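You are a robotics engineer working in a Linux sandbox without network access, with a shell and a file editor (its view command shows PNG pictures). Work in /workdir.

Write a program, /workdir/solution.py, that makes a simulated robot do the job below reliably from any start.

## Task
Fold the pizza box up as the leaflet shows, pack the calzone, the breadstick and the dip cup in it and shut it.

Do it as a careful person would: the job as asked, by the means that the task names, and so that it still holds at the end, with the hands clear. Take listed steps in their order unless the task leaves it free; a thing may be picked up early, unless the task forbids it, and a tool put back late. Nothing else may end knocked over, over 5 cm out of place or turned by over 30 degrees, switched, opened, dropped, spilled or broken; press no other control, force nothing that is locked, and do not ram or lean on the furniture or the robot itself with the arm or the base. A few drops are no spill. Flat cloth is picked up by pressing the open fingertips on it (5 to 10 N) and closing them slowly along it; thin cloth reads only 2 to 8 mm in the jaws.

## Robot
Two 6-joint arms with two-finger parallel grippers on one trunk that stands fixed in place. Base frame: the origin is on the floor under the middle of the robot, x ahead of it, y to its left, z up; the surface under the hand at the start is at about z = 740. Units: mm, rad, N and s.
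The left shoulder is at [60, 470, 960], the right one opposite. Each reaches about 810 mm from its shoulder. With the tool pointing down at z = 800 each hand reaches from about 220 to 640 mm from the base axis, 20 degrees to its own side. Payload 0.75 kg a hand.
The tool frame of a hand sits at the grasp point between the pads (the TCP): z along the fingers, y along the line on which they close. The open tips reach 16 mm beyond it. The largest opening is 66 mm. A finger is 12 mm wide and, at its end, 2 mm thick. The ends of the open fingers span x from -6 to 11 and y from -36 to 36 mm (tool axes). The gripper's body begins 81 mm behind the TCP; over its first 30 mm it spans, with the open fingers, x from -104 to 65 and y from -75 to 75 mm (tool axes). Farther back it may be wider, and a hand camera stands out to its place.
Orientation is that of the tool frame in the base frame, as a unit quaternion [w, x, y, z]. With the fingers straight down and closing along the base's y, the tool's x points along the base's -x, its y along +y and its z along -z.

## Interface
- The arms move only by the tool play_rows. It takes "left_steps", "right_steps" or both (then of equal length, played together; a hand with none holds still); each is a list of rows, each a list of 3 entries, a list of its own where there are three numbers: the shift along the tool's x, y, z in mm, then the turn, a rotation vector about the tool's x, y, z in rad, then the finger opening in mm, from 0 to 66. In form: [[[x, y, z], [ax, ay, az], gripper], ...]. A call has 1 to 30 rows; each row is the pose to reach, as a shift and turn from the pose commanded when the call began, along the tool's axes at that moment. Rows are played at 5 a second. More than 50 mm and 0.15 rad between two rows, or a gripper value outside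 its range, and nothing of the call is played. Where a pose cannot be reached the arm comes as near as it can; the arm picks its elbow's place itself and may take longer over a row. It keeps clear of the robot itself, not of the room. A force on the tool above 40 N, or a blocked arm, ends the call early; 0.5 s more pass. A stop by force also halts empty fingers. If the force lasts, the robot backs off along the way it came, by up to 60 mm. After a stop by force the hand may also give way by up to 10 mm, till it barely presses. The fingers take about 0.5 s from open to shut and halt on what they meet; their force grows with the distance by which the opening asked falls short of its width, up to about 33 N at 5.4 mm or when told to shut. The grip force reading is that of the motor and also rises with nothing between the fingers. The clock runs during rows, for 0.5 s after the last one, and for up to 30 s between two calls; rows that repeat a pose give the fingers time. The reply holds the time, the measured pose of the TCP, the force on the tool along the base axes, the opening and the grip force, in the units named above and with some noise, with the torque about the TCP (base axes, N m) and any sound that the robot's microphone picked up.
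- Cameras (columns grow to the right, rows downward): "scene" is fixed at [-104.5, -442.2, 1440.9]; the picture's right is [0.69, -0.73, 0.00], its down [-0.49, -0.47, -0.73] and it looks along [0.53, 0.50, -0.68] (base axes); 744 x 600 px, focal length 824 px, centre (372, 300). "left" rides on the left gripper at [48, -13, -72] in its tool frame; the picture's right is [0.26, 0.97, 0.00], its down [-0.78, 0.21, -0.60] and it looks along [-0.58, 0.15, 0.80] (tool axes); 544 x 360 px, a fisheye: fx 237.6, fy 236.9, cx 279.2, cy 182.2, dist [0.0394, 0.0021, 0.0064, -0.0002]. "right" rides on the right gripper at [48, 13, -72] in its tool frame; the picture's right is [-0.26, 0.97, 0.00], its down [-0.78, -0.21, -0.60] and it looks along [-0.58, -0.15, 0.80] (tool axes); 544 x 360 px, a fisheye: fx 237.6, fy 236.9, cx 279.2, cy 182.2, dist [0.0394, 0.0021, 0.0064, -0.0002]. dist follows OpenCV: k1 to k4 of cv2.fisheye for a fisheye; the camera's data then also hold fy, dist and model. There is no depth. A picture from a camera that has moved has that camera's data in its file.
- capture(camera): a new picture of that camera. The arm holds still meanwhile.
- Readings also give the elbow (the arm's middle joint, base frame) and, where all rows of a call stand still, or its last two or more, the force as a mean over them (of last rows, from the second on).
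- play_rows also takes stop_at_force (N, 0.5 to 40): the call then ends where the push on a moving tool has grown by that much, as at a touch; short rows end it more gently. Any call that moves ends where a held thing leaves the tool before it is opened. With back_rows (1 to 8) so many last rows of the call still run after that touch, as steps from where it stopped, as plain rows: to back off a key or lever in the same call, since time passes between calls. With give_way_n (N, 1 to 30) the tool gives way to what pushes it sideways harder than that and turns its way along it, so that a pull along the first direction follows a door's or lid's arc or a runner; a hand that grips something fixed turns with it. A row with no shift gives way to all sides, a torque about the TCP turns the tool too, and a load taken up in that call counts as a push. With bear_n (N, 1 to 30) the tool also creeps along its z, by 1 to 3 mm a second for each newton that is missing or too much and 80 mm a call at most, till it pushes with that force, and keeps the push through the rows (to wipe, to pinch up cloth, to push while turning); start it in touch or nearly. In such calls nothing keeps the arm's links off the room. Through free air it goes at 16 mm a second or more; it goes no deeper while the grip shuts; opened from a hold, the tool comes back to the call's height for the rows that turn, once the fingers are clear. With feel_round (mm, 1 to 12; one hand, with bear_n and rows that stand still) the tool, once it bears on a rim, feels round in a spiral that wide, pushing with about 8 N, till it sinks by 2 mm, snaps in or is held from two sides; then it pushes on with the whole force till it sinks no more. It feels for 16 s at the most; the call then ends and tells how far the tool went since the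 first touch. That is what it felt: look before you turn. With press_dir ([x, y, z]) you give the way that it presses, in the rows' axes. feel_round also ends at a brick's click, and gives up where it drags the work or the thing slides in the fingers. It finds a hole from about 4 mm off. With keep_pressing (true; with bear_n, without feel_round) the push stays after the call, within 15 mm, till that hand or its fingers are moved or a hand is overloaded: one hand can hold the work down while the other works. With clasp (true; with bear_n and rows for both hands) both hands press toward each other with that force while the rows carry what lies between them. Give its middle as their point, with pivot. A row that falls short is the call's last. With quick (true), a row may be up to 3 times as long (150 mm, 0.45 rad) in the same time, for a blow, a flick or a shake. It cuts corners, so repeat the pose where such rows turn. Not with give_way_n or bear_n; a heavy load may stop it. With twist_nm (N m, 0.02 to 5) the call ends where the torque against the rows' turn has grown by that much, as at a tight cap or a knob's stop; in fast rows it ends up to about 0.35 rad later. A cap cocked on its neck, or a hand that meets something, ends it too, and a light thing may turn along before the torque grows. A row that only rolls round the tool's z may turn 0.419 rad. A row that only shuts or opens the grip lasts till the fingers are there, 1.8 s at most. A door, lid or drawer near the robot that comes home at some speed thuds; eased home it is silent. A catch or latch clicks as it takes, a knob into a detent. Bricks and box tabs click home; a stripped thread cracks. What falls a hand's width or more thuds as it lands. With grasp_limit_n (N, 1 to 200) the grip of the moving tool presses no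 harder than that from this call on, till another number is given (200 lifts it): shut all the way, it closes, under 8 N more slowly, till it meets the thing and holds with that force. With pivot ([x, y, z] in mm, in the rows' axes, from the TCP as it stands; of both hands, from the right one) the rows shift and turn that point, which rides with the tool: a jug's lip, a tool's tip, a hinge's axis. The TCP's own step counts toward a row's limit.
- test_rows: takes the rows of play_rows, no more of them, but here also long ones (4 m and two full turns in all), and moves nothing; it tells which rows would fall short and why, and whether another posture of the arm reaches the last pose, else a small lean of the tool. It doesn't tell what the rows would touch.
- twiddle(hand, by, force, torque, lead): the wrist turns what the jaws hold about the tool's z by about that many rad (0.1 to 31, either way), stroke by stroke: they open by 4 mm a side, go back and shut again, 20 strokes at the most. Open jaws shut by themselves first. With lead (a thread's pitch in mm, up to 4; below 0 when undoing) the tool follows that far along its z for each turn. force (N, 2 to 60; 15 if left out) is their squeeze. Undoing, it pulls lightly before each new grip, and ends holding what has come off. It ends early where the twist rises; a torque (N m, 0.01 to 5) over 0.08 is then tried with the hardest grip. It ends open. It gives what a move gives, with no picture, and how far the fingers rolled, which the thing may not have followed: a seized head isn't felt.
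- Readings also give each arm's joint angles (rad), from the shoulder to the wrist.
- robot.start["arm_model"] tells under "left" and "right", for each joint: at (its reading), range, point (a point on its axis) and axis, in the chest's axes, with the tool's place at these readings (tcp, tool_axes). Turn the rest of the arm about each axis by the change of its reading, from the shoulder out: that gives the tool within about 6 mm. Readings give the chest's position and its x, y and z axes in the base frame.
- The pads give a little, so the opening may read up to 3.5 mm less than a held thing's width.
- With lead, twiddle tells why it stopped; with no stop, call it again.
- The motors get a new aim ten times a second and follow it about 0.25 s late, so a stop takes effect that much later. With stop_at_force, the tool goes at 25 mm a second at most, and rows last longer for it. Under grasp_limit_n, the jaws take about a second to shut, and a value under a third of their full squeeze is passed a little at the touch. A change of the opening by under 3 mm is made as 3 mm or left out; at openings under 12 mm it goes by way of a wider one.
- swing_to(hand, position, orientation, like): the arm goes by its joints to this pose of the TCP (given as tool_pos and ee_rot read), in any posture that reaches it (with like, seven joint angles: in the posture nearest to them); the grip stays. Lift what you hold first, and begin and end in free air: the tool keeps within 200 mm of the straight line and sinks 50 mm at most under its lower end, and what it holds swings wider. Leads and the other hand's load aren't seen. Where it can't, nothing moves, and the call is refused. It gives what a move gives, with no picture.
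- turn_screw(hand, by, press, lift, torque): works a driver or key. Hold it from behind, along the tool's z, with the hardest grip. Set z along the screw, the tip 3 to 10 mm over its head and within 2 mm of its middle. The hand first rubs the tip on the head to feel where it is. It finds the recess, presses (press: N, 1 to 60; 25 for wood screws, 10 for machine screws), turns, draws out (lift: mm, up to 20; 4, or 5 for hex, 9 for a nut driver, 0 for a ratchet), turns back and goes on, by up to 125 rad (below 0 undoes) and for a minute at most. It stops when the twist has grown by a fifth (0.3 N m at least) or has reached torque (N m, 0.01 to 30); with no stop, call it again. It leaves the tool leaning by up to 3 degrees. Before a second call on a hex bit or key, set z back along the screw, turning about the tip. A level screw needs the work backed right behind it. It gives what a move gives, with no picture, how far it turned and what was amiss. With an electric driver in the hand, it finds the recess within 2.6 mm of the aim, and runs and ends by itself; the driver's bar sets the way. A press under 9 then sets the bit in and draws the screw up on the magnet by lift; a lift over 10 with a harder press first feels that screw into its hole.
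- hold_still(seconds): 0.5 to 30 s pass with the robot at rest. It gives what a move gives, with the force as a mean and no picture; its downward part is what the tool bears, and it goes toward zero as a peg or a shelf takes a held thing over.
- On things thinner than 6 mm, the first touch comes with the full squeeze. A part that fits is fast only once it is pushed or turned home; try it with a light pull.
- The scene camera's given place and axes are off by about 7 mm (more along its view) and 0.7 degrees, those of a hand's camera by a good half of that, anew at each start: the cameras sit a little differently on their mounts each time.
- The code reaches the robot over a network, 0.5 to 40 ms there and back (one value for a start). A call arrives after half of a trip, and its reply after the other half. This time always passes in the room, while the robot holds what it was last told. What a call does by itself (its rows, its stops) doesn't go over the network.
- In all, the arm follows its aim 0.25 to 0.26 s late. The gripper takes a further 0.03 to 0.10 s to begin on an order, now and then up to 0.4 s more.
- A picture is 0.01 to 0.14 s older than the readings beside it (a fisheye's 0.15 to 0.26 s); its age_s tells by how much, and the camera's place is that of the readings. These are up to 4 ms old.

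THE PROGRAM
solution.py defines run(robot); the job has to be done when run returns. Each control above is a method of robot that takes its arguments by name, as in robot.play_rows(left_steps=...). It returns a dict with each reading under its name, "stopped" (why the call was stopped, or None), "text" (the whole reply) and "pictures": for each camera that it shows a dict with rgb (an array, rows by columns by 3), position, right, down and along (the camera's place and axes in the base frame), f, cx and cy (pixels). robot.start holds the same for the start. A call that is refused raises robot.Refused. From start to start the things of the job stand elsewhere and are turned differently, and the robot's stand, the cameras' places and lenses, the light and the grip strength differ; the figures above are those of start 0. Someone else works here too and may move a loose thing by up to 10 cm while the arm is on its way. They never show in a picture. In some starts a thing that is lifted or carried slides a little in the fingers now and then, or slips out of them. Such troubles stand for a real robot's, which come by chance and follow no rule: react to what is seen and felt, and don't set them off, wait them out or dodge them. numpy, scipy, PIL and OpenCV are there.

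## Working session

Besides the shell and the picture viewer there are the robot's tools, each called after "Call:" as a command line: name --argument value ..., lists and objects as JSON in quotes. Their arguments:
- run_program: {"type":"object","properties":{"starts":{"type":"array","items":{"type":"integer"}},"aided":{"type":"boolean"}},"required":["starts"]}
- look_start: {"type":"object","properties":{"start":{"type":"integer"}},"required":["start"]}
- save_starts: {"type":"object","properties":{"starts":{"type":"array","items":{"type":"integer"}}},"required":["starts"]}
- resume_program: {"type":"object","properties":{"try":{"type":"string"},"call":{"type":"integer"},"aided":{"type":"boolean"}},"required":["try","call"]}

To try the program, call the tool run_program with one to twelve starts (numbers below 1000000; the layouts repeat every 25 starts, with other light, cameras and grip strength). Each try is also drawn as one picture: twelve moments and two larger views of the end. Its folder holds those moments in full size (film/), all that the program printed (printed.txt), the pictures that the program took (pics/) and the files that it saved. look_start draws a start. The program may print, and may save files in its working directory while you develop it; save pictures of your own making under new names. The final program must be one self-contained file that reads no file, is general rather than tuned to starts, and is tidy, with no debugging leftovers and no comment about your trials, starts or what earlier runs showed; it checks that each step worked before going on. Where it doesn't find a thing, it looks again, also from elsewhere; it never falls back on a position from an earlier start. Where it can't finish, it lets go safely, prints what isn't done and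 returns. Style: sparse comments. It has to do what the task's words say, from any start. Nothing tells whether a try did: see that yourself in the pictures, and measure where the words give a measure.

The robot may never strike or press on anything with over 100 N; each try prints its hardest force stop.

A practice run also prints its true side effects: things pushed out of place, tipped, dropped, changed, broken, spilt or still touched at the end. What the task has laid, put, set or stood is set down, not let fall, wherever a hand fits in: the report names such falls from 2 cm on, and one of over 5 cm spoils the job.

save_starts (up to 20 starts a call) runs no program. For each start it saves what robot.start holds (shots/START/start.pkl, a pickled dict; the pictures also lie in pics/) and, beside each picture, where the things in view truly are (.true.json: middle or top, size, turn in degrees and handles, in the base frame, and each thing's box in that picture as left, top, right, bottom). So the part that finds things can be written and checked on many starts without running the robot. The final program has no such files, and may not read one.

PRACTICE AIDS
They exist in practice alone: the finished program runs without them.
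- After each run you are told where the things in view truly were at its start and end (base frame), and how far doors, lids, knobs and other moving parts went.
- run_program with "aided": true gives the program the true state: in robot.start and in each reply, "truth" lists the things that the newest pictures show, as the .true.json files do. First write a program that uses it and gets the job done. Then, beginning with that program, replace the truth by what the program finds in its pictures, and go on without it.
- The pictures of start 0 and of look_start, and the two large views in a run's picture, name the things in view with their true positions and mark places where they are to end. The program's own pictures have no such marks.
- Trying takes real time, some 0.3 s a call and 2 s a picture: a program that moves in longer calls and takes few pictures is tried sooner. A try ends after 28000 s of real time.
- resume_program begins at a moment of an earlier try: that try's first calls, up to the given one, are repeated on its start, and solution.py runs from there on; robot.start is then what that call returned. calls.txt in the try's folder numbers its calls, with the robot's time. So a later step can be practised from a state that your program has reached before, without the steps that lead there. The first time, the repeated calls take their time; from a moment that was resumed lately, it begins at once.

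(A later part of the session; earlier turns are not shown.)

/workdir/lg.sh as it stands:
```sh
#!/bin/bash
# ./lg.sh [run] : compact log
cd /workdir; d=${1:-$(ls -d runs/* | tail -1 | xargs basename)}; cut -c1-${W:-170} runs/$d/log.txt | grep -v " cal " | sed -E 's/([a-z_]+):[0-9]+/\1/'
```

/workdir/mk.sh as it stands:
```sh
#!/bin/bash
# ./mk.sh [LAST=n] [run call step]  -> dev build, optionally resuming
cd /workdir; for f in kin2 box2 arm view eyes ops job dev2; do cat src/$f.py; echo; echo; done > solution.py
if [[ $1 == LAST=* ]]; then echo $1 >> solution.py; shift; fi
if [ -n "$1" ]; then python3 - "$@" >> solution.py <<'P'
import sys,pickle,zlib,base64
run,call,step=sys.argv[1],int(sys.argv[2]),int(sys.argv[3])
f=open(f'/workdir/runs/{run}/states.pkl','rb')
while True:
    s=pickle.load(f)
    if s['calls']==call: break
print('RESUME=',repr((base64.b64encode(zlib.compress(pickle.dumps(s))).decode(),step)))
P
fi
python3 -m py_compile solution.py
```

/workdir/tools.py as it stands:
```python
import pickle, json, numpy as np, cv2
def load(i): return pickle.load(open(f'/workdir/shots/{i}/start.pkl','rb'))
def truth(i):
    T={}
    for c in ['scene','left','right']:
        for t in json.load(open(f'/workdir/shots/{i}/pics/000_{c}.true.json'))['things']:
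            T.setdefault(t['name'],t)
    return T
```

```bash
cd /workdir && cat src/view.py src/eyes.py; cat fake.py vt.py
```

```text
def each(frames, points):
    return np.einsum("nij,nj->ni", frames[:, :3, :3], points) + frames[:, :3, 3]


def sample(image, pixels):
    pixels = np.clip(pixels, -9, 9999).astype(np.float32)
    return cv2.remap(image, pixels[..., 0], pixels[..., 1], cv2.INTER_LINEAR)


def spread(shift, yaw, height=1.0, tilt=0.25, creases={}):
    """How far the box may be from where it is thought to be, in the terms of Box.varied."""
    return np.array([shift, shift, height, tilt, tilt, yaw] + [creases.get(name, 0) for name in CREASES], float)


class View:
    """A hand camera's picture. Green minus blue tells card from table, in shade as well as in light."""

    def __init__(self, picture, arm, other):
        self.lens, self.arm, self.q = picture, arm, arm.q
        self.read = pose(picture["position"], np.column_stack([picture[key] for key in ("right", "down", "along")]))
        self.camera = self.placed(arm.offset, arm.mount)
        red, green, blue = cv2.split(cv2.GaussianBlur(picture["rgb"].astype(np.float32), (0, 0), 0.7))
        self.yellow, self.red, self.bright = green - blue, red - green, red
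        self.open = self.unhidden(other).astype(np.float32)
        self.clear = self.open * (red > 40)
        tan = (self.yellow > 42) & (self.red < 0.9 * self.yellow) & (self.clear > 0)
        self.level = np.median(self.yellow[tan]) if tan.any() else 60.0
        reddish = np.clip(self.red - 0.85 * self.yellow - 4, 0, None)
        self.card = np.clip((self.yellow - 2 * reddish - 10) / (self.level - 10), 0, 1.1).astype(np.float32)
        self.vote = np.clip(3 * self.card - 1.8, -1, 1) * self.clear

    def placed(self, offset, mount):
        """The camera's true pose, given the errors of the joint readings and of its mount."""
        tool = self.arm.chain.tool
        return tool(self.q + offset) @ inv(tool(self.q)) @ self.read @ pose(mount[:3], turn(mount[3:]))

    def project(self, points):
        p = (points - self.camera[:3, 3]) @ self.camera[:3, :3]
        off = np.hypot(p[..., 0], p[..., 1]) + 1e-9
        angle = np.minimum(np.arctan2(off, p[..., 2]), 1.9)
        scale = angle * np.polyval([*self.lens["dist"][::-1], 1], angle ** 2) / off
        return p[..., :2] * scale[..., None] * [self.lens["f"], self.lens["fy"]] + [self.lens["cx"], self.lens["cy"]]

    def on_plane(self, pixels, height):
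        """The points at a height that the pixels show."""
        p = (pixels - [self.lens["cx"], self.lens["cy"]]) / [self.lens["f"], self.lens["fy"]]
        off = angle = np.linalg.norm(p, axis=-1, keepdims=True) + 1e-9
        for _ in range(6):
            angle = off / np.polyval([*self.lens["dist"][::-1], 1], angle ** 2)
        rays = np.concatenate([p / off * np.sin(angle), np.cos(angle)], -1) @ self.camera[:3, :3].T
        return self.camera[:3, 3] + rays * (height - self.camera[2, 3]) / np.minimum(rays[..., 2:], -0.01)

    def unhidden(self, other):
        """Where neither the lens's rim nor the own fingers nor the other arm are in the way."""
        mask = np.zeros(self.bright.shape, np.uint8)
        cv2.circle(mask, (int(self.lens["cx"]), int(self.lens["cy"])), int(1.1 * self.lens["f"]), 1, -1)
        s = np.linspace(-3, 85, 30)
        for side in (-1, 1):
            edges = [np.column_stack([x, side * (self.arm.width / 2 + y), 16 - s])
                     for x in (-6 - 0.4 * s, 11 + 0.24 * s) for y in (0.05 * s - 2, 5 + 0.5 * s)]
            outline = self.project(apply(self.arm.at, np.vstack(edges)))
            cv2.fillConvexPoly(mask, cv2.convexHull(outline.astype(np.int32)), 0)
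        centres, radii = other.balls(other.q + other.offset, other.width)
        sizes = 1.15 * self.lens["f"] * (radii + 4) / np.linalg.norm(centres - self.camera[:3, 3], axis=1)
        for pixel, size in zip(self.project(centres).astype(int).tolist(), sizes):
            cv2.circle(mask, pixel, int(size), 0, -1)
        return mask

    def silhouette(self, box, shrink=1):
        pixels = ((self.project(each(box.rim_frames(), RIM)) + 0.5) / shrink - 0.5) * 8
        mask = np.zeros(np.array(self.vote.shape) // shrink, np.uint8)
        for outline in np.split(pixels.astype(np.int32), np.flatnonzero(np.diff(RIM_PANEL)) + 1):
            cv2.fillPoly(mask, [outline], 1, shift=3)
        return mask

    def search(self, box, sigma, rounds=9, crowd=90):
        """The variation of the box whose silhouette covers the most card and the least else."""
        vote = cv2.resize(self.vote, np.array(self.vote.shape[::-1]) // 2, interpolation=cv2.INTER_AREA)
        random, free = np.random.default_rng(0), sigma > 3
        best, width = np.zeros((1, len(sigma))), sigma * free
        for _ in range(rounds):
            tries = np.vstack([best, best[random.integers(len(best), size=crowd)] + width * random.normal(size=(crowd, len(sigma)))])
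            score = [np.sum(vote * self.silhouette(box.varied(x), 2)) - 2 * np.sum((x[free] / sigma[free]) ** 2) for x in tries]
            best = tries[np.argsort(score)[::-1][:8]]
            width = 0.4 * width + 0.4 * best.std(0)
        return best[0]

    def edges(self, box, radius):
        """Points of the box's outline: where on the blank, where seen, the outward direction, and whether found."""
        frames, flat = box.rim_frames(), RIM + RIM_STEP / 2
        outward = np.cross(RIM_STEP, Z)
        eye = np.einsum("nji,nj->ni", frames[:, :3, :3], self.camera[:3, 3] - each(frames, flat))
        flat[:, 2] -= CARD / 2 * np.sign(np.sum(eye * outward, 1) * eye[:, 2])
        pixels = self.project(each(frames, flat))
        along = self.project(each(frames, flat + 0.01 * RIM_STEP)) - pixels
        along /= np.linalg.norm(along, axis=1)[:, None] + 1e-12
        normal = along[:, ::-1] * [-1, 1] * np.sign(eye[:, 2:])
        s = np.arange(-radius - 3, radius + 3.1, 0.5)
        line = pixels[:, None] + normal[:, None] * s[:, None]
        mask = self.silhouette(box).astype(np.float32)
        around = pixels[:, None] + normal[:, None] * np.array([-3, 2.5, 5])[:, None]
        shown = np.all(np.abs(sample(mask, around) - [1, 0, 0]) < 0.1, 1) & np.all(sample(self.clear, around) > 0.99, 1)
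        card = np.mean([sample(self.card, line + k * along[:, None]) for k in (-1.5, 0, 1.5)], 0)
        clear = sample(self.clear, line) > 0.99
        slope = card[:, 4:-8] - card[:, 8:-4]
        fitting = (card[:, :-12] > 0.65) & (card[:, 12:] < 0.55) & clear[:, :-12] & clear[:, 12:]
        score = slope * fitting * np.exp(-0.5 * (s[6:-6] / radius) ** 2)
        i, k = np.arange(len(flat)), np.clip(score.argmax(1), 1, score.shape[1] - 2)
        a, b, c = slope[i, k - 1], slope[i, k], slope[i, k + 1]
        offset = s[6:-6][k] + 0.5 * np.clip(0.5 * (a - c) / np.minimum(a - 2 * b + c, -1e-6), -1, 1)
        return flat, pixels + normal * offset[:, None], normal, shown, shown & (score[i, k] > 0.12)

    def fit(self, box, sigma, x=None, radii=(9, 6, 4, 3, 3)):
        """Fit the box's outline to the picture's edges."""
        x = np.zeros(len(sigma)) if x is None else x
        free = np.diag(sigma)[sigma > 0]
        for radius in radii:
            flat, seen, normal, shown, found = self.edges(box.varied(x), radius)

            def miss(x):
                return np.sum((self.project(each(box.varied(x).rim_frames(), flat)) - seen) * normal, 1)[found]

            for _ in range(2):
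                error = miss(x)
                J = np.array([(miss(x + 1e-3 * d) - error) * 1e3 for d in free])
                weight = (radius / 3) ** -2 / (1 + (error * 3 / radius) ** 2) ** 2
                information = J * weight @ J.T + np.eye(len(free))
                x = x - np.linalg.solve(information, J * weight @ error + x[sigma > 0] / sigma[sigma > 0]) @ free
        votes = self.vote[self.silhouette(box.varied(x)) > 0]
        return Fit(box.varied(x), np.sum(np.abs(miss(x)) < 2), shown.sum(), np.sum(votes < -0.9) / (np.sum(votes != 0) + 500),
                   free.T @ np.linalg.inv(information) @ free)


class Fit:
    """A fitted box, the outline points that agree among those in view, and the part of it that shows no card."""

    def __init__(self, box, hits, shown, stray, covariance):
        self.box, self.hits, self.shown, self.stray, self.covariance = box, hits, shown, stray, covariance
        self.share = hits / max(shown, 1)
GROUND = np.insert(np.mgrid[140:800:8, -450:760:8].transpose(1, 2, 0), 2, TABLE, 2).astype(float)
READING_ERRORS = np.tile([0.025, 0.02, 0.02, 0.05, 0.05, 0.05, 5, 5, 5, 0.008, 0.008, 0.008], 2)
SURVEY = [(0, 0, 350, 0), (90, -110, 250, 60), (90, 110, 300, 130), (-110, 120, 230, 180),
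          (-120, -20, 330, 240), (-60, -130, 240, 300), (20, 30, 200, 200)]
BOARD = 10
FOOD = {"dip cup": ((54, 54), (-26, 46)), "calzone": ((86, 48), (-30, -27)), "breadstick": ((103, 28), (40, 0))}
Item = namedtuple("Item", "foot heading size misfit")


class Eyes(Rig):
    """Keeps track of the box and of the table around it, through the hand cameras."""

    def __init__(self, robot):
        super().__init__(robot)
        self.bare = np.full(GROUND.shape[:2], 0.6)
        self.edge, self.things = 0, np.empty((0, 3))
        self.fixed, self.card_yellow = {}, 60

    def snap(self, arm):
        return View(self.robot.capture(camera=arm.name)["pictures"][arm.name], arm, self.other(arm))

    def view(self, arm, points, eye, roll=None):
        """A picture of the points from near the given place, past the fingers."""
        target, home = points.mean(0), unit((arm.chain.shoulder - eye) * [1, 1, 0])
        other = self.other(arm)
        centres, radii = other.balls(other.aim, other.step.width)
        ways = []
        for pull in (0, 50, 100, 170, 250):
            at = eye + home * pull
            rays, to_arm = points - at, centres - at
            rays /= np.linalg.norm(rays, axis=1)[:, None]
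            unhidden = np.all(np.sum(to_arm ** 2, 1) - (rays @ to_arm.T) ** 2 > radii ** 2, 1)
            for spin in range(0, 360, 20):
                for aside in (0, -22, 22):
                    R = axes(target - at, Y) @ turn(Z * rad(spin)) @ turn(X * rad(aside)) @ turn(Y * rad(11))
                    x, y, z = (rays @ R).T
                    seen = np.mean(unhidden & (np.abs(deg(np.arctan2(-x, z)) - 11) < 18) & (np.abs(y) < 0.8))
                    twist = gap(pose(R=R), arm.step.T)[1] / 12 if roll is None else abs((spin - roll + 180) % 360 - 180) / 60
                    ways.append((pull / 250 + abs(aside) / 200 + twist - seen, Step(pose(at - R @ arm.eye, R), 66)))
        step = self.choose(arm, ways, lambda step: [step], beside=None if np.any(other.step.push) else NOTHING)
        if step is None:
            raise Stuck(f"the {arm.name} arm finds no place to look from")
        self.travel(arm, step)
        return self.snap(arm)

    def map_table(self, view):
        """Note where the table is bare, and from that its front edge and the things on it."""
        pale = (view.clear > 0) & (view.bright > 90) & (view.yellow < 25) & (view.red < 25)
        if pale.sum() < 500:
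            return
        tint = np.median(view.yellow[pale]) + np.interp(view.bright, [80, 170], [20, 13])
        table = (view.yellow < tint) & (view.red < tint + 6) & (view.bright > 48)
        shown = view.open * (1 - cv2.dilate(view.silhouette(self.box), np.ones((11, 11), np.uint8)))
        pixels = view.project(GROUND)
        steep = np.linalg.norm(GROUND - view.camera[:3, 3], axis=2) < 2.1 * (view.camera[2, 3] - TABLE)
        self.bare += 0.4 * steep * (sample(shown, pixels) > 0.99) * (sample(table.astype(np.float32), pixels) - self.bare)
        ahead = np.abs(GROUND[0, :, 1] - 150) < 300
        self.edge = GROUND[np.argmin(np.cumsum(np.mean(self.bare[:, ahead] - 0.55, 1))), 0, 0] + 4
        taken = cv2.morphologyEx((self.bare < 0.3).astype(np.uint8), cv2.MORPH_OPEN, np.ones((4, 4), np.uint8))
        taken[GROUND[..., 0] < self.edge + 20] = 0
        heights = np.minimum(10 * cv2.distanceTransform(taken, cv2.DIST_L2, 3) - 8, 28)[taken > 0]
        self.things = GROUND[taken > 0]
        self.loose = np.column_stack([self.things[:, :2], TABLE + heights, np.full(len(heights), 7)])[::2]

    def find_blank(self, view, guess, shift, yaw):
        box = guess.varied(view.search(guess, spread(shift, yaw), 12, 150))
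        fit = view.fit(box, spread(25, 8, 25, 6), radii=(24, 18, 12, 8, 5, 3, 3))
        return fit if fit.hits > 40 and fit.share > 0.8 else None

    def adjust(self, sights):
        """Solve for the blank's place and the errors of both arms' readings; returns the worst misfit."""
        def misfits(x):
            place, rows = pose([x[0], x[1], TABLE], turn(Z * x[2])), []
            for view, fit in sights:
                errors = x[3:].reshape(2, 12)[int(view.arm is self.right)]
                D = inv(place) @ view.placed(errors[:6], errors[6:]) @ inv(view.camera) @ fit.box.place
                noise = np.linalg.cholesky(0.3 * fit.covariance[:6, :6] + np.diag([0.6, 0.6, 0.6, 0.12, 0.12, 0.12]) ** 2)
                rows.append(np.linalg.solve(noise, np.r_[D[:3, 3], deg(turn_of(D[:3, :3]))]))
            return np.array(rows)

        first = sights[-1][1].box
        x = least_squares(lambda x: np.r_[misfits(x).ravel(), x[3:] / READING_ERRORS],
                          np.r_[first.place[:2, 3], rad(first.yaw), 0 * READING_ERRORS], x_scale=np.r_[9, 9, 0.03, READING_ERRORS]).x
        self.box = Box(pose([x[0], x[1], TABLE], turn(Z * x[2])))
        for arm, errors in zip((self.left, self.right), x[3:].reshape(2, 12)):
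            arm.correct(errors[:6], errors[6:])
        return np.linalg.norm(misfits(x), axis=1).max()

    def calibrate(self):
        """Find the flat blank, and learn from many views of it where the hands truly are."""
        self.box = Box(pose([400, 100, TABLE]))
        for _ in range(3):
            sights = []
            for arm in (self.left, self.right):
                self.park(self.other(arm))
                for dx, dy, height, roll in SURVEY:
                    points = apply(self.box.place, RIM[::6])
                    points = points[np.argsort(np.linalg.norm(points - arm.chain.shoulder, axis=1))[:70]]
                    out = (points.mean(0) - arm.chain.shoulder) * [1, 1, 0]
                    above = arm.chain.shoulder * [1, 1, 0] + out * min(1, 450 / np.linalg.norm(out))
                    view = self.view(arm, points, above + [dx, dy, TABLE + height], roll)
                    fit = self.find_blank(view, self.box, 25, 6) or self.find_blank(view, self.box, 90, 30)
                    if fit:
                        sights.append((view, fit))
                        misfit = self.adjust(sights)
            if min(sum(view.arm is arm for view, _ in sights) for arm in (self.left, self.right)) >= 5 and misfit < 7:
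                for view, _ in sights:
                    view.camera = view.placed(view.arm.offset, view.arm.mount)
                    self.map_table(view)
                self.card_yellow = np.median([view.level for view, _ in sights if view.arm is self.right])
                return
        raise Stuck("the flat box is not found")

    def track(self, view, creases={}, shift=4, yaw=1.5):
        """Fit the box to a picture; creases tells by how much those just worked on may be off."""
        creases = {name: 2.5 for name, angle in self.box.angles.items() if abs(angle) > 5} | creases
        sigma = spread(shift, yaw, creases={name: off for name, off in creases.items() if name not in self.fixed})
        return view.fit(self.box, sigma, view.search(self.box, sigma) if sigma.max() > 5 else None)

    def glance(self, arm):
        """Check the box's place from where the hand is."""
        view = self.snap(arm)
        fit = self.track(view)
        if fit.share < 0.7 and fit.shown > 15:
            self.inspect(arm)
        elif fit.hits > 25:
            self.box = Box(fit.box.on_table().place, self.box.angles)

    def inspect(self, arm, creases={}):
        """Look at the box, above all at the named creases, and from elsewhere if that leaves doubt."""
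        for other_side, dy, height in ((1, 0, 270), (-1, -40, 320), (0.2, 70, 380), (1, -90, 400)):
            names = [name for name in creases if creases[name] > 10] or ["base"]
            points = np.vstack([apply(self.box.frame(name), PANELS[name].rim[::2]) for name in names])
            if creases:
                points = np.vstack([points, apply(self.box.place, PANELS["base"].rim[::8])])
            x, y, z = apply(inv(self.box.place), points).mean(0)
            eye = [other_side * (90 if x < -20 else -120), 0.8 * y + dy, height + z]
            view = self.view(arm, points, apply(self.box.place, eye))
            for shift, yaw in ((8, 3.5), (60, 20)):
                fit = self.track(view, creases, shift, yaw)
                if fit.hits > 40 and fit.share > 0.8:
                    self.box = fit.box.on_table()
                    self.map_table(view)
                    return
        raise Stuck("the box is not recognised")

    def find_food(self, view):
        """The calzone, the breadstick and the cup, as far as the picture shows them whole."""
        found = {}
        lid = (view.red > 1.6 * self.card_yellow) & (view.yellow < 0.45 * view.red)
        crust = (view.yellow > 1.17 * self.card_yellow) & (view.yellow + view.red > 2.05 * self.card_yellow)
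        for mask, height in ((lid, 25), (crust, 9)):
            mask = cv2.morphologyEx(mask.astype(np.uint8), cv2.MORPH_CLOSE, np.ones((3, 3), np.uint8))
            mask = cv2.morphologyEx(mask, cv2.MORPH_OPEN, np.ones((5, 5), np.uint8))
            for contour in cv2.findContours(mask, cv2.RETR_EXTERNAL, cv2.CHAIN_APPROX_NONE)[0]:
                pixels = cv2.convexHull(contour)[:, 0].astype(float)
                if len(pixels) < 6 or sample(view.open, pixels[None]).min() < 0.5:
                    continue
                ring = pixels.mean(0) + (pixels - pixels.mean(0)) * 1.25
                on_board = np.mean((sample(view.red, ring[None]) > 0.8 * sample(view.yellow, ring[None]))
                                   & (sample(view.red, ring[None]) > 0.45 * self.card_yellow)) > 0.5
                x, y, _ = apply(inv(self.box.place), view.on_plane(pixels.mean(0), TABLE + height))
                foot = TABLE + (CARD if max(abs(x), abs(y)) < 85 else BOARD * on_board)
                outline = view.on_plane(pixels, foot + height)[:, :2].astype(np.float32)
                m = cv2.moments(outline)
                heading = 0.5 * np.arctan2(2 * m["mu11"], m["mu20"] - m["mu02"])
                R = turn(Z * heading)[:2, :2]
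                low, high = (outline @ R).min(0), (outline @ R).max(0)
                for name, (size, _) in FOOD.items():
                    misfit = np.abs((high - low) / size - 1).max()
                    if (name == "dip cup") == (height == 25) and misfit < min(0.3, found[name].misfit if name in found else 1):
                        found[name] = Item(np.r_[R @ (low + high) / 2, foot], deg(heading), high - low, misfit)
        return found
"""Kinematic stand-in for the robot, for checking plans offline."""
import pickle, importlib.util, numpy as np, os
from scipy.spatial.transform import Rotation
def module():
    import types; m = types.ModuleType("sol")
    exec("\n".join(open(f"/workdir/src/{f}.py").read() for f in "kin2 box2 arm view eyes ops job".split()), m.__dict__); return m
class Fake:
    class Refused(Exception): pass
    def __init__(self, S, i=0):
        self.S = S; self.start = pickle.load(open(f"/workdir/shots/{i}/start.pkl", "rb")); self.start.pop("truth", None)
        self.state = {k: v for k, v in self.start.items() if k.startswith(("left_", "right_"))}
        self.chain = {h: S.Chain(self.start["arm_model"][h], np.array(self.start["chest position"])) for h in ("left", "right")}
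        self.T = {}; self.calls = 0; self.rows = 0
        for h in self.chain:
            w, x, y, z = self.state[h + "_ee_rot"]; self.T[h] = S.pose(self.state[h + "_tool_pos"], Rotation.from_quat([x, y, z, w]).as_matrix())
    def put(self, h, T, width=None):
        self.T[h] = T; q = self.chain[h].solve(T); x, y, z, w = Rotation.from_matrix(T[:3, :3]).as_quat()
        if q is None: print("UNREACHABLE", h, T[:3, 3]); return
        j = np.zeros(7); j[self.chain[h].used] = q
        self.state |= {h + "_tool_pos": T[:3, 3].tolist(), h + "_ee_rot": [w, x, y, z], h + "_joint angles": j.tolist()}
        if width is not None: self.state[h + "_width"] = width
    def reply(self):
        self.calls += 1
        return self.state | {"stopped": None, "text": "", "pictures": {}}
    def play_rows(self, left_steps=None, right_steps=None, **k):
        for h, rows in (("left", left_steps), ("right", right_steps)):
            if rows:
                s, t, w = rows[-1]; self.put(h, self.T[h] @ self.S.pose(s, self.S.turn(t)), w)
        self.rows += len(left_steps or right_steps)
        return self.reply()
    def swing_to(self, hand, position, orientation, like=None):
        w, x, y, z = orientation; self.put(hand, self.S.pose(position, Rotation.from_quat([x, y, z, w]).as_matrix())); return self.reply()
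S = module()
class G(S.Job):
    verbose = True
    def glance(self, arm): pass
    def inspect(self, arm, creases={}): pass
    def take_card(self, arm, force): self.grip(arm, 2)
    def plan(self, arm, ways, steps_of, what, touch=(), beside=None):
        way = super().plan(arm, ways, steps_of, what, touch, beside)
        m = self.merit(arm, steps_of(way), touch, beside); self.least = min(self.least, (m, what))
        R = steps_of(way)[1].T[:3, :3]
        if self.verbose: print(f"   {arm.name[0]} {what}: merit {m:.2f} tilt {np.degrees(np.arccos(-R[2,2])):.0f}", [w for w in (way if isinstance(way, tuple) else [way]) if np.ndim(w) < 2])
        return way
def rig(place, yaw=0, angles={}, i=0, edge=None):
    g = G(Fake(S, i)); g.least = (9, "")
    g.box = S.Box(S.pose([*place, 740], S.turn(S.Z * S.rad(yaw))), angles)
    g.edge = edge or place[0] - 160; g.behind = max(385, g.edge + 98) + 175
    for a in (g.left, g.right): g.park(a)
    return g
EARS = {n + " side": 88 for n in ("near", "far")} | {f"{n} {e} ear": 86 for n in ("near", "far") for e in ("front", "back")}
def why(g):
    """Print per-step margins of the best way when a plan fails."""
    def plan(arm, ways, steps_of, what, touch=(), beside=None):
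        try: return G.plan(g, arm, ways, steps_of, what, touch, beside)
        except S.Stuck:
            rows = []
            for c, w in ways:
                r = []
                for s in steps_of(w):
                    q = arm.chain.solve(s.T)
                    r.append((-9, -99) if q is None else (round(arm.room(q) - .03, 2), round(g.clearance(arm, q, s.width, s.box, touch, beside))))
                rows.append((min(min(a / .15, b / 15) for a, b in r), w, r))
            for m, w, r in sorted(rows, key=lambda x: -x[0])[:3]:
                print("  ", what, round(m, 2), [x for x in w if np.ndim(x) < 2] if isinstance(w, tuple) else "", [(i, float(a), b) for i, (a, b) in enumerate(r) if a < 0 or b < 0])
            raise
    g.plan = plan
"""Offline vision helpers."""
from tools import *
import time
for f in ("kin2","box2","arm","view"): exec(open(f"/workdir/src/{f}.py").read())
np.set_printoptions(suppress=True,precision=1,linewidth=200)
def draw(v,box,extra=None):
    im=(255*(v.lens['rgb']/255)**.8).astype(np.uint8).copy()
    im[v.clear==0]=im[v.clear==0]//2+np.array([0,0,60],np.uint8)
    flat,seen,normal,shown,found=v.edges(box,3)
    px=v.project(each(box.rim_frames(),flat))
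    for p,s,f in zip(px,shown,found):
        if abs(p).max()<2000: cv2.circle(im,tuple((p*16).astype(int)),20 if s else 8,(0,255,0) if f else (255,0,0) if s else (0,0,255),-1,16,4)
    if extra: cv2.putText(im,extra,(5,350),0,.5,(255,255,255))
    return im
def sheet(ims,cols=3,path='/workdir/v/a.png'):
    ims=list(ims)+[ims[0]*0]*(-len(ims)%cols)
    cv2.imwrite(path,np.vstack([np.hstack(ims[k:k+cols]) for k in range(0,len(ims),cols)])[...,::-1])
def views(run):
    """Logged pictures of a run as View objects (with .log)."""
    i=int(run.split('start')[-1])%25; d=load(i); out=[]
    with open(f'/workdir/runs/{run}/views.pkl','rb') as f:
        while True:
            try: e=pickle.load(f)
            except EOFError: break
            if 'track' in e: out[-1].log['tracks'].append(e['track']); continue
            arms={}
            for h,s in e['arms'].items():
                a=arms[h]=Arm(d,h); a.q,a.raw,a.width,a.offset,a.mount=s['q'],s['raw'],s['width'],s['offset'],s['mount']
            v=View(e['lens']|{'rgb':cv2.imdecode(e['lens']['rgb'],1)},arms[e['hand']],arms['left' if e['hand']=='right' else 'right'])
            v.log=e; v.box=Box(*e['box']); v.true=Box(*e['true']); out.append(v)
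    return out
```

```bash
cd /workdir && ./lg.sh 076_start0 | tail -60; ./mk.sh 076_start0 246 4; echo 'SPLIT=["roll"]; MAXCALL=700' >> solution.py
```

```text
271 inspect r 96/110 d=[-3,1] 0 fr=29/37 to=73/55 in=-1/3
== roll the inner wall over call 271 t 145
273 glance l 17/39 d=[-1,1] 1 fr=30/37 to=73/55
277 inspect l 81/93 d=[-4,4] -1 fr=27/37 to=69/55
  281 hold L e[0,0,0] F[-5,4,5] w5.1/0 
  282 hold L e[0,0,-1] F[-1,1,21] w3.2/0 
284 glance r 28/46 d=[-3,4] -0 fr=27/37 to=69/55
286 inspect r 68/75 d=[-2,2] -0 fr=27/37 to=69/55
  288 roll R e[1,-1,1] F[6,5,-5] w44.8/0 @=383,102,-4
  289 roll R e[0,-1,0] F[1,0,3] w44.8/0 
  290 roll R e[0,0,1] F[-3,-6,5] w55.6/0 fr=46 to=60
  291 roll R e[1,-2,-1] F[-5,-7,4] w55.6/0 fr=66 to=72 in=4 nfe=85 fs=86 ffe=86
  292 roll R e[2,-3,-2] F[-7,-9,5] w52.9/1 fr=79 to=70 ns=81 nfe=90 fs=85 ffe=88
  293 roll R e[3,-2,0] F[-6,-8,4] w49.7/0 fr=84 to=76 in=8 ns=84 nfe=98 fs=86 ffe=90
  294 roll R e[3,-3,0] F[-7,-10,9] w47.0/0 fr=83 to=92 in=15 ns=91 nfe=97 fs=90 ffe=89
  295 roll R e[3,-2,5] F[-7,-11,12] w43.5/0 fr=84 to=89 in=22 ns=92 ffe=90
  296 roll R e[1,-2,-3] F[2,2,6] w32.7/3 fr=88 to=94 in=50 ns=90 nfe=90
  297 roll R e[2,-4,-1] F[-10,-18,8] w25.4/9 fr=89 to=96 in=63
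  298 roll R e[7,-9,0] F[-9,-18,8] w10.0/19 @=386,104,-2 fr=90 to=70 in=110 ns=89
  299 roll R e[7,1,5] F[13,16,-7] w8.9/33 to=68 in=112
  300 roll R e[7,2,7] F[12,17,-7] w12.4/34 to=64
  ODD {'heard': 'click, click'}
  301 roll R e[4,-1,4] F[-7,-14,6] w8.4/31 @=385,103,-3 to=80 in=100
  302 roll R e[4,-2,3] F[-5,-10,15] w8.9/33 to=81
  303 roll R e[4,-1,4] F[6,8,12] w8.4/32 in=99
  304 roll R e[0,-1,-1] F[2,4,-5] w13.2/0 in=98
  305 roll R e[0,0,1] F[-7,-13,2] w30.2/0 
  306 roll R e[0,1,0] F[0,2,-5] w30.2/0 
308 inspect r 74/75 d=[-3,1] 0 fr=89/90 to=51/81 in=91/98
== roll the inner wall over call 308 t 235
310 glance r 41/50 d=[-3,0] 0 to=51/81
  311 roll R e[0,0,1] F[7,9,-5] w45.1/0 
  312 roll R e[4,13,38] F[-11,-16,30] w43.5/0 fr=91 to=93 in=86 ns=90 nfe=91 ffe=91
  STOP roll stopped in row 2 (right hand): the force on the tool passed its limit at 46 N (the readings are from after the [-1.  1.  4.] [-3. -3.  3.]
  316 roll L e[1,2,-1] F[1,-1,19] w3.0/0 @=384,103,-3 fr=90 to=94 in=85 nfe=90 ffe=90
  316 roll R e[0,0,0] F[4,4,-3] w48.9/0 
!! Again a move was cut short
  317 back_off R e[0,2,4] F[1,5,-4] w62.6/0 fr=89
  318 back_off R e[1,1,2] F[5,6,-4] w62.9/0 fr=90
  319 back_off L e[0,-4,5] F[-4,0,4] w16.5/0 @=385,103,-3
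  320 back_off L e[1,0,0] F[7,-3,-5] w17.0/0 @=385,105,-3
323 inspect r 113/117 d=[-3,0] 1 fr=91/90 to=38/94 in=87/85
== roll the inner wall over call 323 t 266
325 glance l 48/48 d=[0,7] 0 to=39/94
  326 hold L e[0,0,0] F[-4,3,4] w5.9/0 
  327 hold L e[1,1,-1] F[-2,1,21] w3.5/0 @=385,104,-3
329 glance r 23/69 d=[1,7] 0 to=38/94
331 inspect r 105/117 d=[0,1] 0 to=38/94
  333 roll R e[1,0,1] F[6,8,-6] w44.8/0 
  334 roll R e[3,11,26] F[-8,-10,23] w43.5/0 fr=91
  STOP roll stopped in row 3 (right hand): the force on the tool passed its limit at 51 N (the readings are from after the [ 0. -1.  3.] [-1. -1.  4.]
  338 roll L e[1,1,-1] F[2,0,22] w3.8/0 fr=90
  338 roll R e[0,0,0] F[-1,-2,3] w52.4/0 
!! Again a move was cut short
  339 back_off R e[0,3,3] F[-4,-4,5] w65.1/0 
  340 back_off R e[0,1,0] F[5,7,-4] w65.6/0 
  341 back_off L e[0,-4,5] F[-1,1,11] w15.9/0 
  342 back_off L e[0,-1,-1] F[6,-2,-5] w17.3/0 @=384,108,-3
344 inspect r 124/127 d=[-2,1] 0 fr=90/90 to=39/94 in=91/85
STUCK could not roll the inner wall over
```

Call:
resume_program --try "runs/076_start0" --call 246 --aided true

```text
start 0: the program ran to its end; ended at 918 s after 141 calls; force stops 0; side effects: wp box is still touched; picture: runs/077_start0/film.png
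truly, at the start (base frame, mm): pizza box middle [416.0, 110.0, 741.0], turned 11.0 degrees; calzone middle [398.0, -261.0, 761.0], turned -55.0 degrees; pizza box inside top [416.0, 111.0, 743.0], turned 11.0 degrees; breadstick middle [474.0, -222.0, 760.0], turned -68.0 degrees; dip cup middle [545.0, -185.0, 762.0], turned -52.0 degrees; pizza box left side middle [306.0, 88.0, 741.0], turned to 0.0 degrees (shut 90.0, open 0.0); pizza box left front ear middle [329.0, -27.0, 741.0], turned to -0.0 degrees (shut 90.0, open 0.0); pizza box front wall middle [439.0, -5.0, 741.0], turned to -0.0 degrees (shut 90.0, open 0.0); pizza box wall top middle [445.0, -34.0, 741.0], turned to -0.0 degrees (shut 90.0, open 0.0); serving board middle [474.0, -222.0, 745.0], turned -62.0 degrees; pizza box left back ear middle [284.0, 202.0, 741.0], turned to 0.0 degrees (shut 90.0, open 0.0); pizza box inner wall middle [450.0, -62.0, 741.0], turned to 0.0 degrees (shut 90.0, open 0.0); pizza box back wall middle [394.0, 225.0, 741.0], turned to -0.0 degrees (shut 90.0, open 0.0); pizza box right side middle [526.0, 132.0, 741.0], turned to 0.0 degrees (shut 90.0, open 0.0); pizza box right front ear middle [549.0, 16.0, 741.0], turned to -0.0 degrees (shut 90.0, open 0.0); pizza box right back ear middle [503.0, 246.0, 741.0], turned to 0.0 degrees (shut 90.0, open 0.0)
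truly, at the end (base frame, mm): pizza box middle [412.0, 76.0, 741.0], turned -23.0 degrees; calzone middle [398.0, -261.0, 761.0], turned -55.0 degrees; pizza box inside top [413.0, 78.0, 743.0], turned -23.0 degrees; breadstick middle [474.0, -222.0, 760.0], turned -68.0 degrees; dip cup middle [545.0, -185.0, 762.0], turned -52.0 degrees; pizza box inner wall middle [378.0, -1.0, 767.0], turned to 90.1 degrees (shut 90.0, open 0.0); pizza box front wall middle [376.0, -8.0, 767.0], turned to 89.4 degrees (shut 90.0, open 0.0); pizza box wall top middle [377.0, -5.0, 793.0], turned to 89.1 degrees (shut 90.0, open 0.0); pizza box right side middle [492.0, 42.0, 767.0], turned to 89.4 degrees (shut 90.0, open 0.0); pizza box left side middle [332.0, 111.0, 767.0], turned to 89.1 degrees (shut 90.0, open 0.0); pizza box right back ear middle [502.0, 137.0, 767.0], turned to 83.4 degrees (shut 90.0, open 0.0); pizza box left back ear middle [395.0, 184.0, 767.0], turned to 82.9 degrees (shut 90.0, open 0.0); pizza box back wall middle [459.0, 184.0, 742.0], turned to 1.1 degrees (shut 90.0, open 0.0); pizza box lid middle [503.0, 287.0, 745.0], turned to 0.5 degrees (shut 90.0, open 0.0); pizza box right lid wing middle [594.0, 251.0, 758.0], turned to 40.2 degrees (shut 90.0, open 0.0); leaflet middle [707.0, 180.0, 873.0], turned -94.0 degrees
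truly, parts that move: pizza box left side turns from 90 (shut) to 0 (open) degrees: 0 at the start, 0 to 91.8 on the way, 89.1 at the end; pizza box left front ear turns from 90 (shut) to 0 (open) degrees: -0 at the start, -0 to 97.6 on the way, 89.6 at the end; pizza box front wall turns from 90 (shut) to 0 (open) degrees: -0 at the start, -0 to 90.5 on the way, 89.4 at the end; pizza box wall top turns from 90 (shut) to 0 (open) degrees: -0 at the start, -0 to 111.2 on the way, 89.1 at the end; pizza box left back ear turns from 90 (shut) to 0 (open) degrees: 0 at the start, 0 to 83.5 on the way, 82.9 at the end; pizza box inner wall turns from 90 (shut) to 0 (open) degrees: 0 at the start, 0 to 111.6 on the way, 90.1 at the end; pizza box back wall turns from 90 (shut) to 0 (open) degrees: -0 at the start, -0.2 to 1.1 on the way, 1.1 at the end; pizza box right side turns from 90 (shut) to 0 (open) degrees: 0 at the start, 0 to 90.1 on the way, 89.4 at the end
STUCK in the wings and the flap could not fold the near wing
387 calls 451 s @=412,76,-23 fr=89 to=89 in=90 ba=1 fl=31 ns=89 nfe=90 nbe=83 nw=59 fs=89 ffe=90 fbe=83 fw=40 cal=[398,-261,761,-55,0] bre=[474,-222,760,-68,0] dip=[545,-185,762,-52,0] ser=[474,-222,745,-62,0]
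```

```bash
cd /workdir && ./lg.sh 077_start0
```

```text
###### 4 the inner wall call 246
== roll the inner wall over call 246 t 0
249 glance l 28/34 s0 d=[0,4] 1 
  250 hold L e[1,0,-1] F[-5,3,4] w6.5/0 
  251 hold L e[2,0,0] F[-4,0,23] w4.3/0 
253 glance r 39/51 s0 d=[-3,1] 0 
  254 roll R e[1,0,0] F[6,5,-5] w49.7/0 
  255 roll R e[2,0,1] F[-4,-3,4] w49.7/0 
  256 roll R e[0,0,-1] F[-5,-4,4] w65.6/0 fr=34 to=68 in=4
  257 roll R e[0,0,-2] F[-5,-6,4] w59.7/0 fr=46 to=78 in=5
  258 roll R e[0,-1,-3] F[-5,-6,4] w53.7/0 fr=51 to=80 in=6
  259 roll R e[0,-3,-4] F[-2,-3,-5] w51.3/2 fr=66 to=72 in=5 fs=85 ffe=86
  260 roll R e[1,-3,-3] F[-6,-9,4] w51.0/0 fr=77 to=71 ns=81 nfe=88 fs=84 ffe=88
  261 roll R e[1,0,1] F[-5,-8,4] w51.0/0 fr=83 to=75 in=9 ns=83 nfe=98 fs=85 ffe=92
  262 roll R e[1,-2,1] F[-5,-8,9] w45.4/1 fr=81 to=90 in=19 ns=91 nfe=97 fs=90 ffe=90
  263 roll R e[1,0,4] F[-5,-10,10] w43.7/5 fr=83 to=85 in=30 ns=92 ffe=89
  264 roll R e[0,-1,-6] F[3,3,4] w32.4/3 fr=88 to=94 in=53 ns=90 nfe=90 ffe=90
  265 roll R e[0,-3,-1] F[-8,-16,8] w25.9/7 fr=89 to=97 in=63
  266 roll R e[5,-7,-1] F[-4,-12,6] w9.7/26 @=385,103,-3 fr=90 to=70 in=110 ns=89
  267 roll R e[5,2,4] F[9,16,-8] w8.9/33 to=68 in=112 fs=89
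  268 roll R e[5,4,6] F[10,16,-7] w12.4/33 to=65 in=111
  ODD {'heard': 'click, click'}
  269 roll R e[3,1,4] F[-6,-12,5] w8.4/32 @=384,102,-3 to=80 in=100
  270 roll R e[3,0,3] F[-4,-10,16] w8.9/33 to=81 in=99
  271 roll R e[3,0,3] F[6,9,11] w8.4/32 
  272 roll R e[0,0,-1] F[3,6,-5] w13.5/1 in=98
  273 roll R e[0,0,0] F[-6,-11,2] w30.5/0 to=82
  274 roll R e[1,1,0] F[2,2,-5] w30.5/0 
  275 let_go L e[1,-1,-1] F[7,-4,-6] w6.5/0 @=384,101,-3
== lock the inner wall call 275 t 70
277 glance r 75/79 s0 d=[-2,1] 0 to=90/82 in=90/98
  278 press_front R e[0,1,-1] F[2,2,3] w30.5/0 
  279 press_front R e[0,1,-2] F[1,3,27] w30.2/0 to=89 in=90
  280 press R e[-1,0,-1] F[0,3,-5] w30.5/0 fr=89
282 inspect r 121/121 s0 d=[-1,3] 1 
###### 5 the wings and the flap call 282
== fold the near wing call 282 t 83
285 glance l 178/180 s0 d=[-1,3] 0 
  286 level L e[0,0,1] F[2,0,4] w59.7/0 
  287 level L e[0,1,1] F[-2,1,27] w59.1/0 
  288 level L e[0,1,2] F[-2,-1,26] w59.9/1 @=385,101,-3
  289 level L e[0,1,0] F[-5,4,19] w59.7/0 
  290 pinch L e[-1,1,0] F[-11,3,27] w50.8/5 @=384,101,-3
  291 pinch L e[5,0,-3] F[-4,1,8] w28.6/0 @=384,102,-3 nw=5
  292 pinch L e[-3,1,0] F[-9,2,19] w30.5/0 
  293 pinch L e[-2,0,0] F[1,-2,16] w59.9/0 @=386,101,-3
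  294 pinch L e[-2,0,0] F[-12,2,27] w49.1/8 
  295 pinch L e[-3,0,1] F[-15,3,28] w38.9/12 @=388,100,-3 nw=61
  296 pinch L e[-2,0,0] F[-4,0,16] w40.5/0 nw=30
  297 pinch L e[-2,0,0] F[-1,-1,16] w59.4/0 
  298 pinch L e[3,0,0] F[-7,3,23] w35.9/8 @=389,99,-4
  299 pinch L e[-1,-1,2] F[-14,2,30] w33.2/13 nw=76
  300 pinch L e[-1,-1,2] F[4,-1,16] w37.5/6 nw=64
  301 pinch L e[0,-1,0] F[2,-1,16] w60.2/0 nw=35
  302 pinch L e[0,-1,-1] F[0,0,-6] w60.5/0 
305 inspect l 94/105 s0 d=[-1,2] 1 nw=36/35
== fold the far wing call 305 t 144
307 glance l 66/76 s0 d=[0,2] 1 
  308 level L e[-1,-1,-1] F[-2,0,3] w60.5/0 
  309 level L e[0,-1,1] F[-2,1,19] w60.8/0 
  310 level L e[0,-1,2] F[-6,2,18] w60.2/0 
  311 level L e[0,-2,0] F[8,-3,14] w60.5/0 
  312 pinch L e[-1,-1,0] F[9,-2,17] w49.7/8 
  313 pinch L e[-8,-1,-5] F[-2,0,16] w19.7/0 fw=10
  314 pinch L e[3,-1,1] F[9,-4,8] w22.4/0 
  315 pinch L e[-4,-1,0] F[-11,3,19] w60.2/1 @=386,98,-2
  316 pinch L e[-5,-1,0] F[4,0,19] w43.5/9 @=387,98,-2
  317 pinch L e[-1,-4,1] F[2,-2,26] w39.4/12 fw=64
  318 pinch L e[-3,-3,0] F[-5,1,13] w41.9/0 fw=30
  319 pinch L e[-1,-5,0] F[-4,1,14] w59.7/0 @=387,98,-3 fw=29
  320 pinch L e[-7,-4,0] F[2,-1,21] w36.5/7 @=386,98,-2
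  321 pinch L e[-4,-6,1] F[-6,1,32] w33.5/13 fw=76
  322 pinch L e[-4,-6,1] F[-12,4,20] w38.1/3 fw=64
  323 pinch L e[-3,-7,0] F[-5,0,16] w60.2/0 fw=36
  324 pinch L e[1,-1,-1] F[1,0,-6] w60.2/0 @=387,99,-2
326 inspect l 103/103 s0 d=[-4,2] -0 fw=36/36
== fold the flap call 326 t 200
328 glance l 29/29 s0 d=[-2,2] 0 
  329 level L e[0,-1,0] F[1,0,3] w59.1/0 
  330 level L e[1,-1,1] F[-3,1,25] w58.9/0 
  331 level L e[1,0,2] F[2,0,17] w58.9/0 
  332 level L e[0,-1,0] F[-3,1,11] w59.1/0 
  333 pinch L e[0,-1,0] F[-2,5,14] w50.0/9 @=388,98,-2
  334 pinch L e[0,-1,1] F[-6,8,25] w47.8/11 fl=31
  335 pinch L e[0,1,0] F[5,-2,12] w51.0/0 fl=10
  336 pinch L e[1,1,0] F[2,0,18] w58.6/0 
  337 pinch L e[1,0,0] F[-3,6,23] w46.7/9 
  338 pinch L e[1,5,1] F[-4,11,25] w38.9/13 @=389,97,-2 fl=66
  339 pinch L e[1,4,0] F[6,-2,12] w40.8/0 @=387,97,-2 fl=30
  340 pinch L e[2,4,0] F[4,2,18] w59.1/0 fl=29
  341 pinch L e[0,-4,0] F[3,1,12] w36.7/8 @=388,92,-2
  342 pinch L e[1,0,2] F[-6,9,28] w33.5/12 @=388,91,-2 fl=74
  343 pinch L e[0,-1,2] F[2,-1,12] w38.1/0 @=387,91,-2 fl=62
  344 pinch L e[1,-1,0] F[5,-1,11] w59.1/0 fl=31
  345 pinch L e[0,-1,-1] F[0,0,-6] w59.1/0 
347 inspect l 89/89 s0 d=[-2,2] 1 fl=31/31
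== fold the near wing call 347 t 261
350 glance r 29/29 s0 d=[-1,1] 1 
  351 hold R e[0,0,0] F[-9,-11,3] w5.4/0 
  352 hold R e[1,0,-1] F[-2,-3,22] w5.4/0 
355 glance l 36/36 s0 d=[-1,2] 1 
  356 sweep L e[0,0,0] F[2,-1,3] w0.0/18 
  357 sweep L e[-8,10,-4] F[-14,11,10] w0.0/17 @=406,80,-15 nw=8 fbe=83
  358 sweep L e[0,-1,-1] F[0,0,-6] w0.0/18 nw=23
360 inspect l 60/65 s0 d=[0,2] 1 nw=45/23
== fold the near wing call 360 t 321
362 glance l 63/86 s0 d=[0,4] 0 nw=45/23
  363 sweep L e[1,0,0] F[2,-2,4] w0.0/16 
  364 sweep L e[-5,0,-2] F[-11,4,14] w0.0/16 @=407,80,-16 nw=24
  365 sweep L e[1,0,0] F[0,1,-5] w0.0/16 
368 inspect l 49/58 s0 d=[-1,2] 0 nw=48/24
== fold the near wing call 368 t 359
371 glance l 62/85 s0 d=[-1,4] 0 nw=48/24
  372 sweep L e[0,-1,-1] F[1,0,3] w0.0/22 
  373 sweep L e[-5,1,-2] F[-15,5,15] w0.0/22 
  374 sweep L e[1,0,-1] F[1,0,-5] w0.0/22 
377 inspect l 38/48 s0 d=[-1,2] 0 nw=52/24
377 inspect l 38/48 s0 d=[-1,1] 0 nw=53/24
379 inspect l 84/95 s0 d=[-2,5] -0 nw=24/24
== fold the near wing call 379 t 410
381 glance l 85/92 s0 d=[-1,2] 0 
  382 sweep L e[0,-1,-1] F[2,0,3] w0.0/20 @=407,81,-16
  383 sweep L e[-6,2,-4] F[-11,5,9] w0.0/21 @=412,76,-23 nw=114
  384 sweep L e[0,-1,-2] F[1,0,-5] w0.0/21 ba=1 nw=59
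387 inspect l 54/56 s0 d=[0,3] 0 nw=55/59
STUCK could not fold the near wing
```

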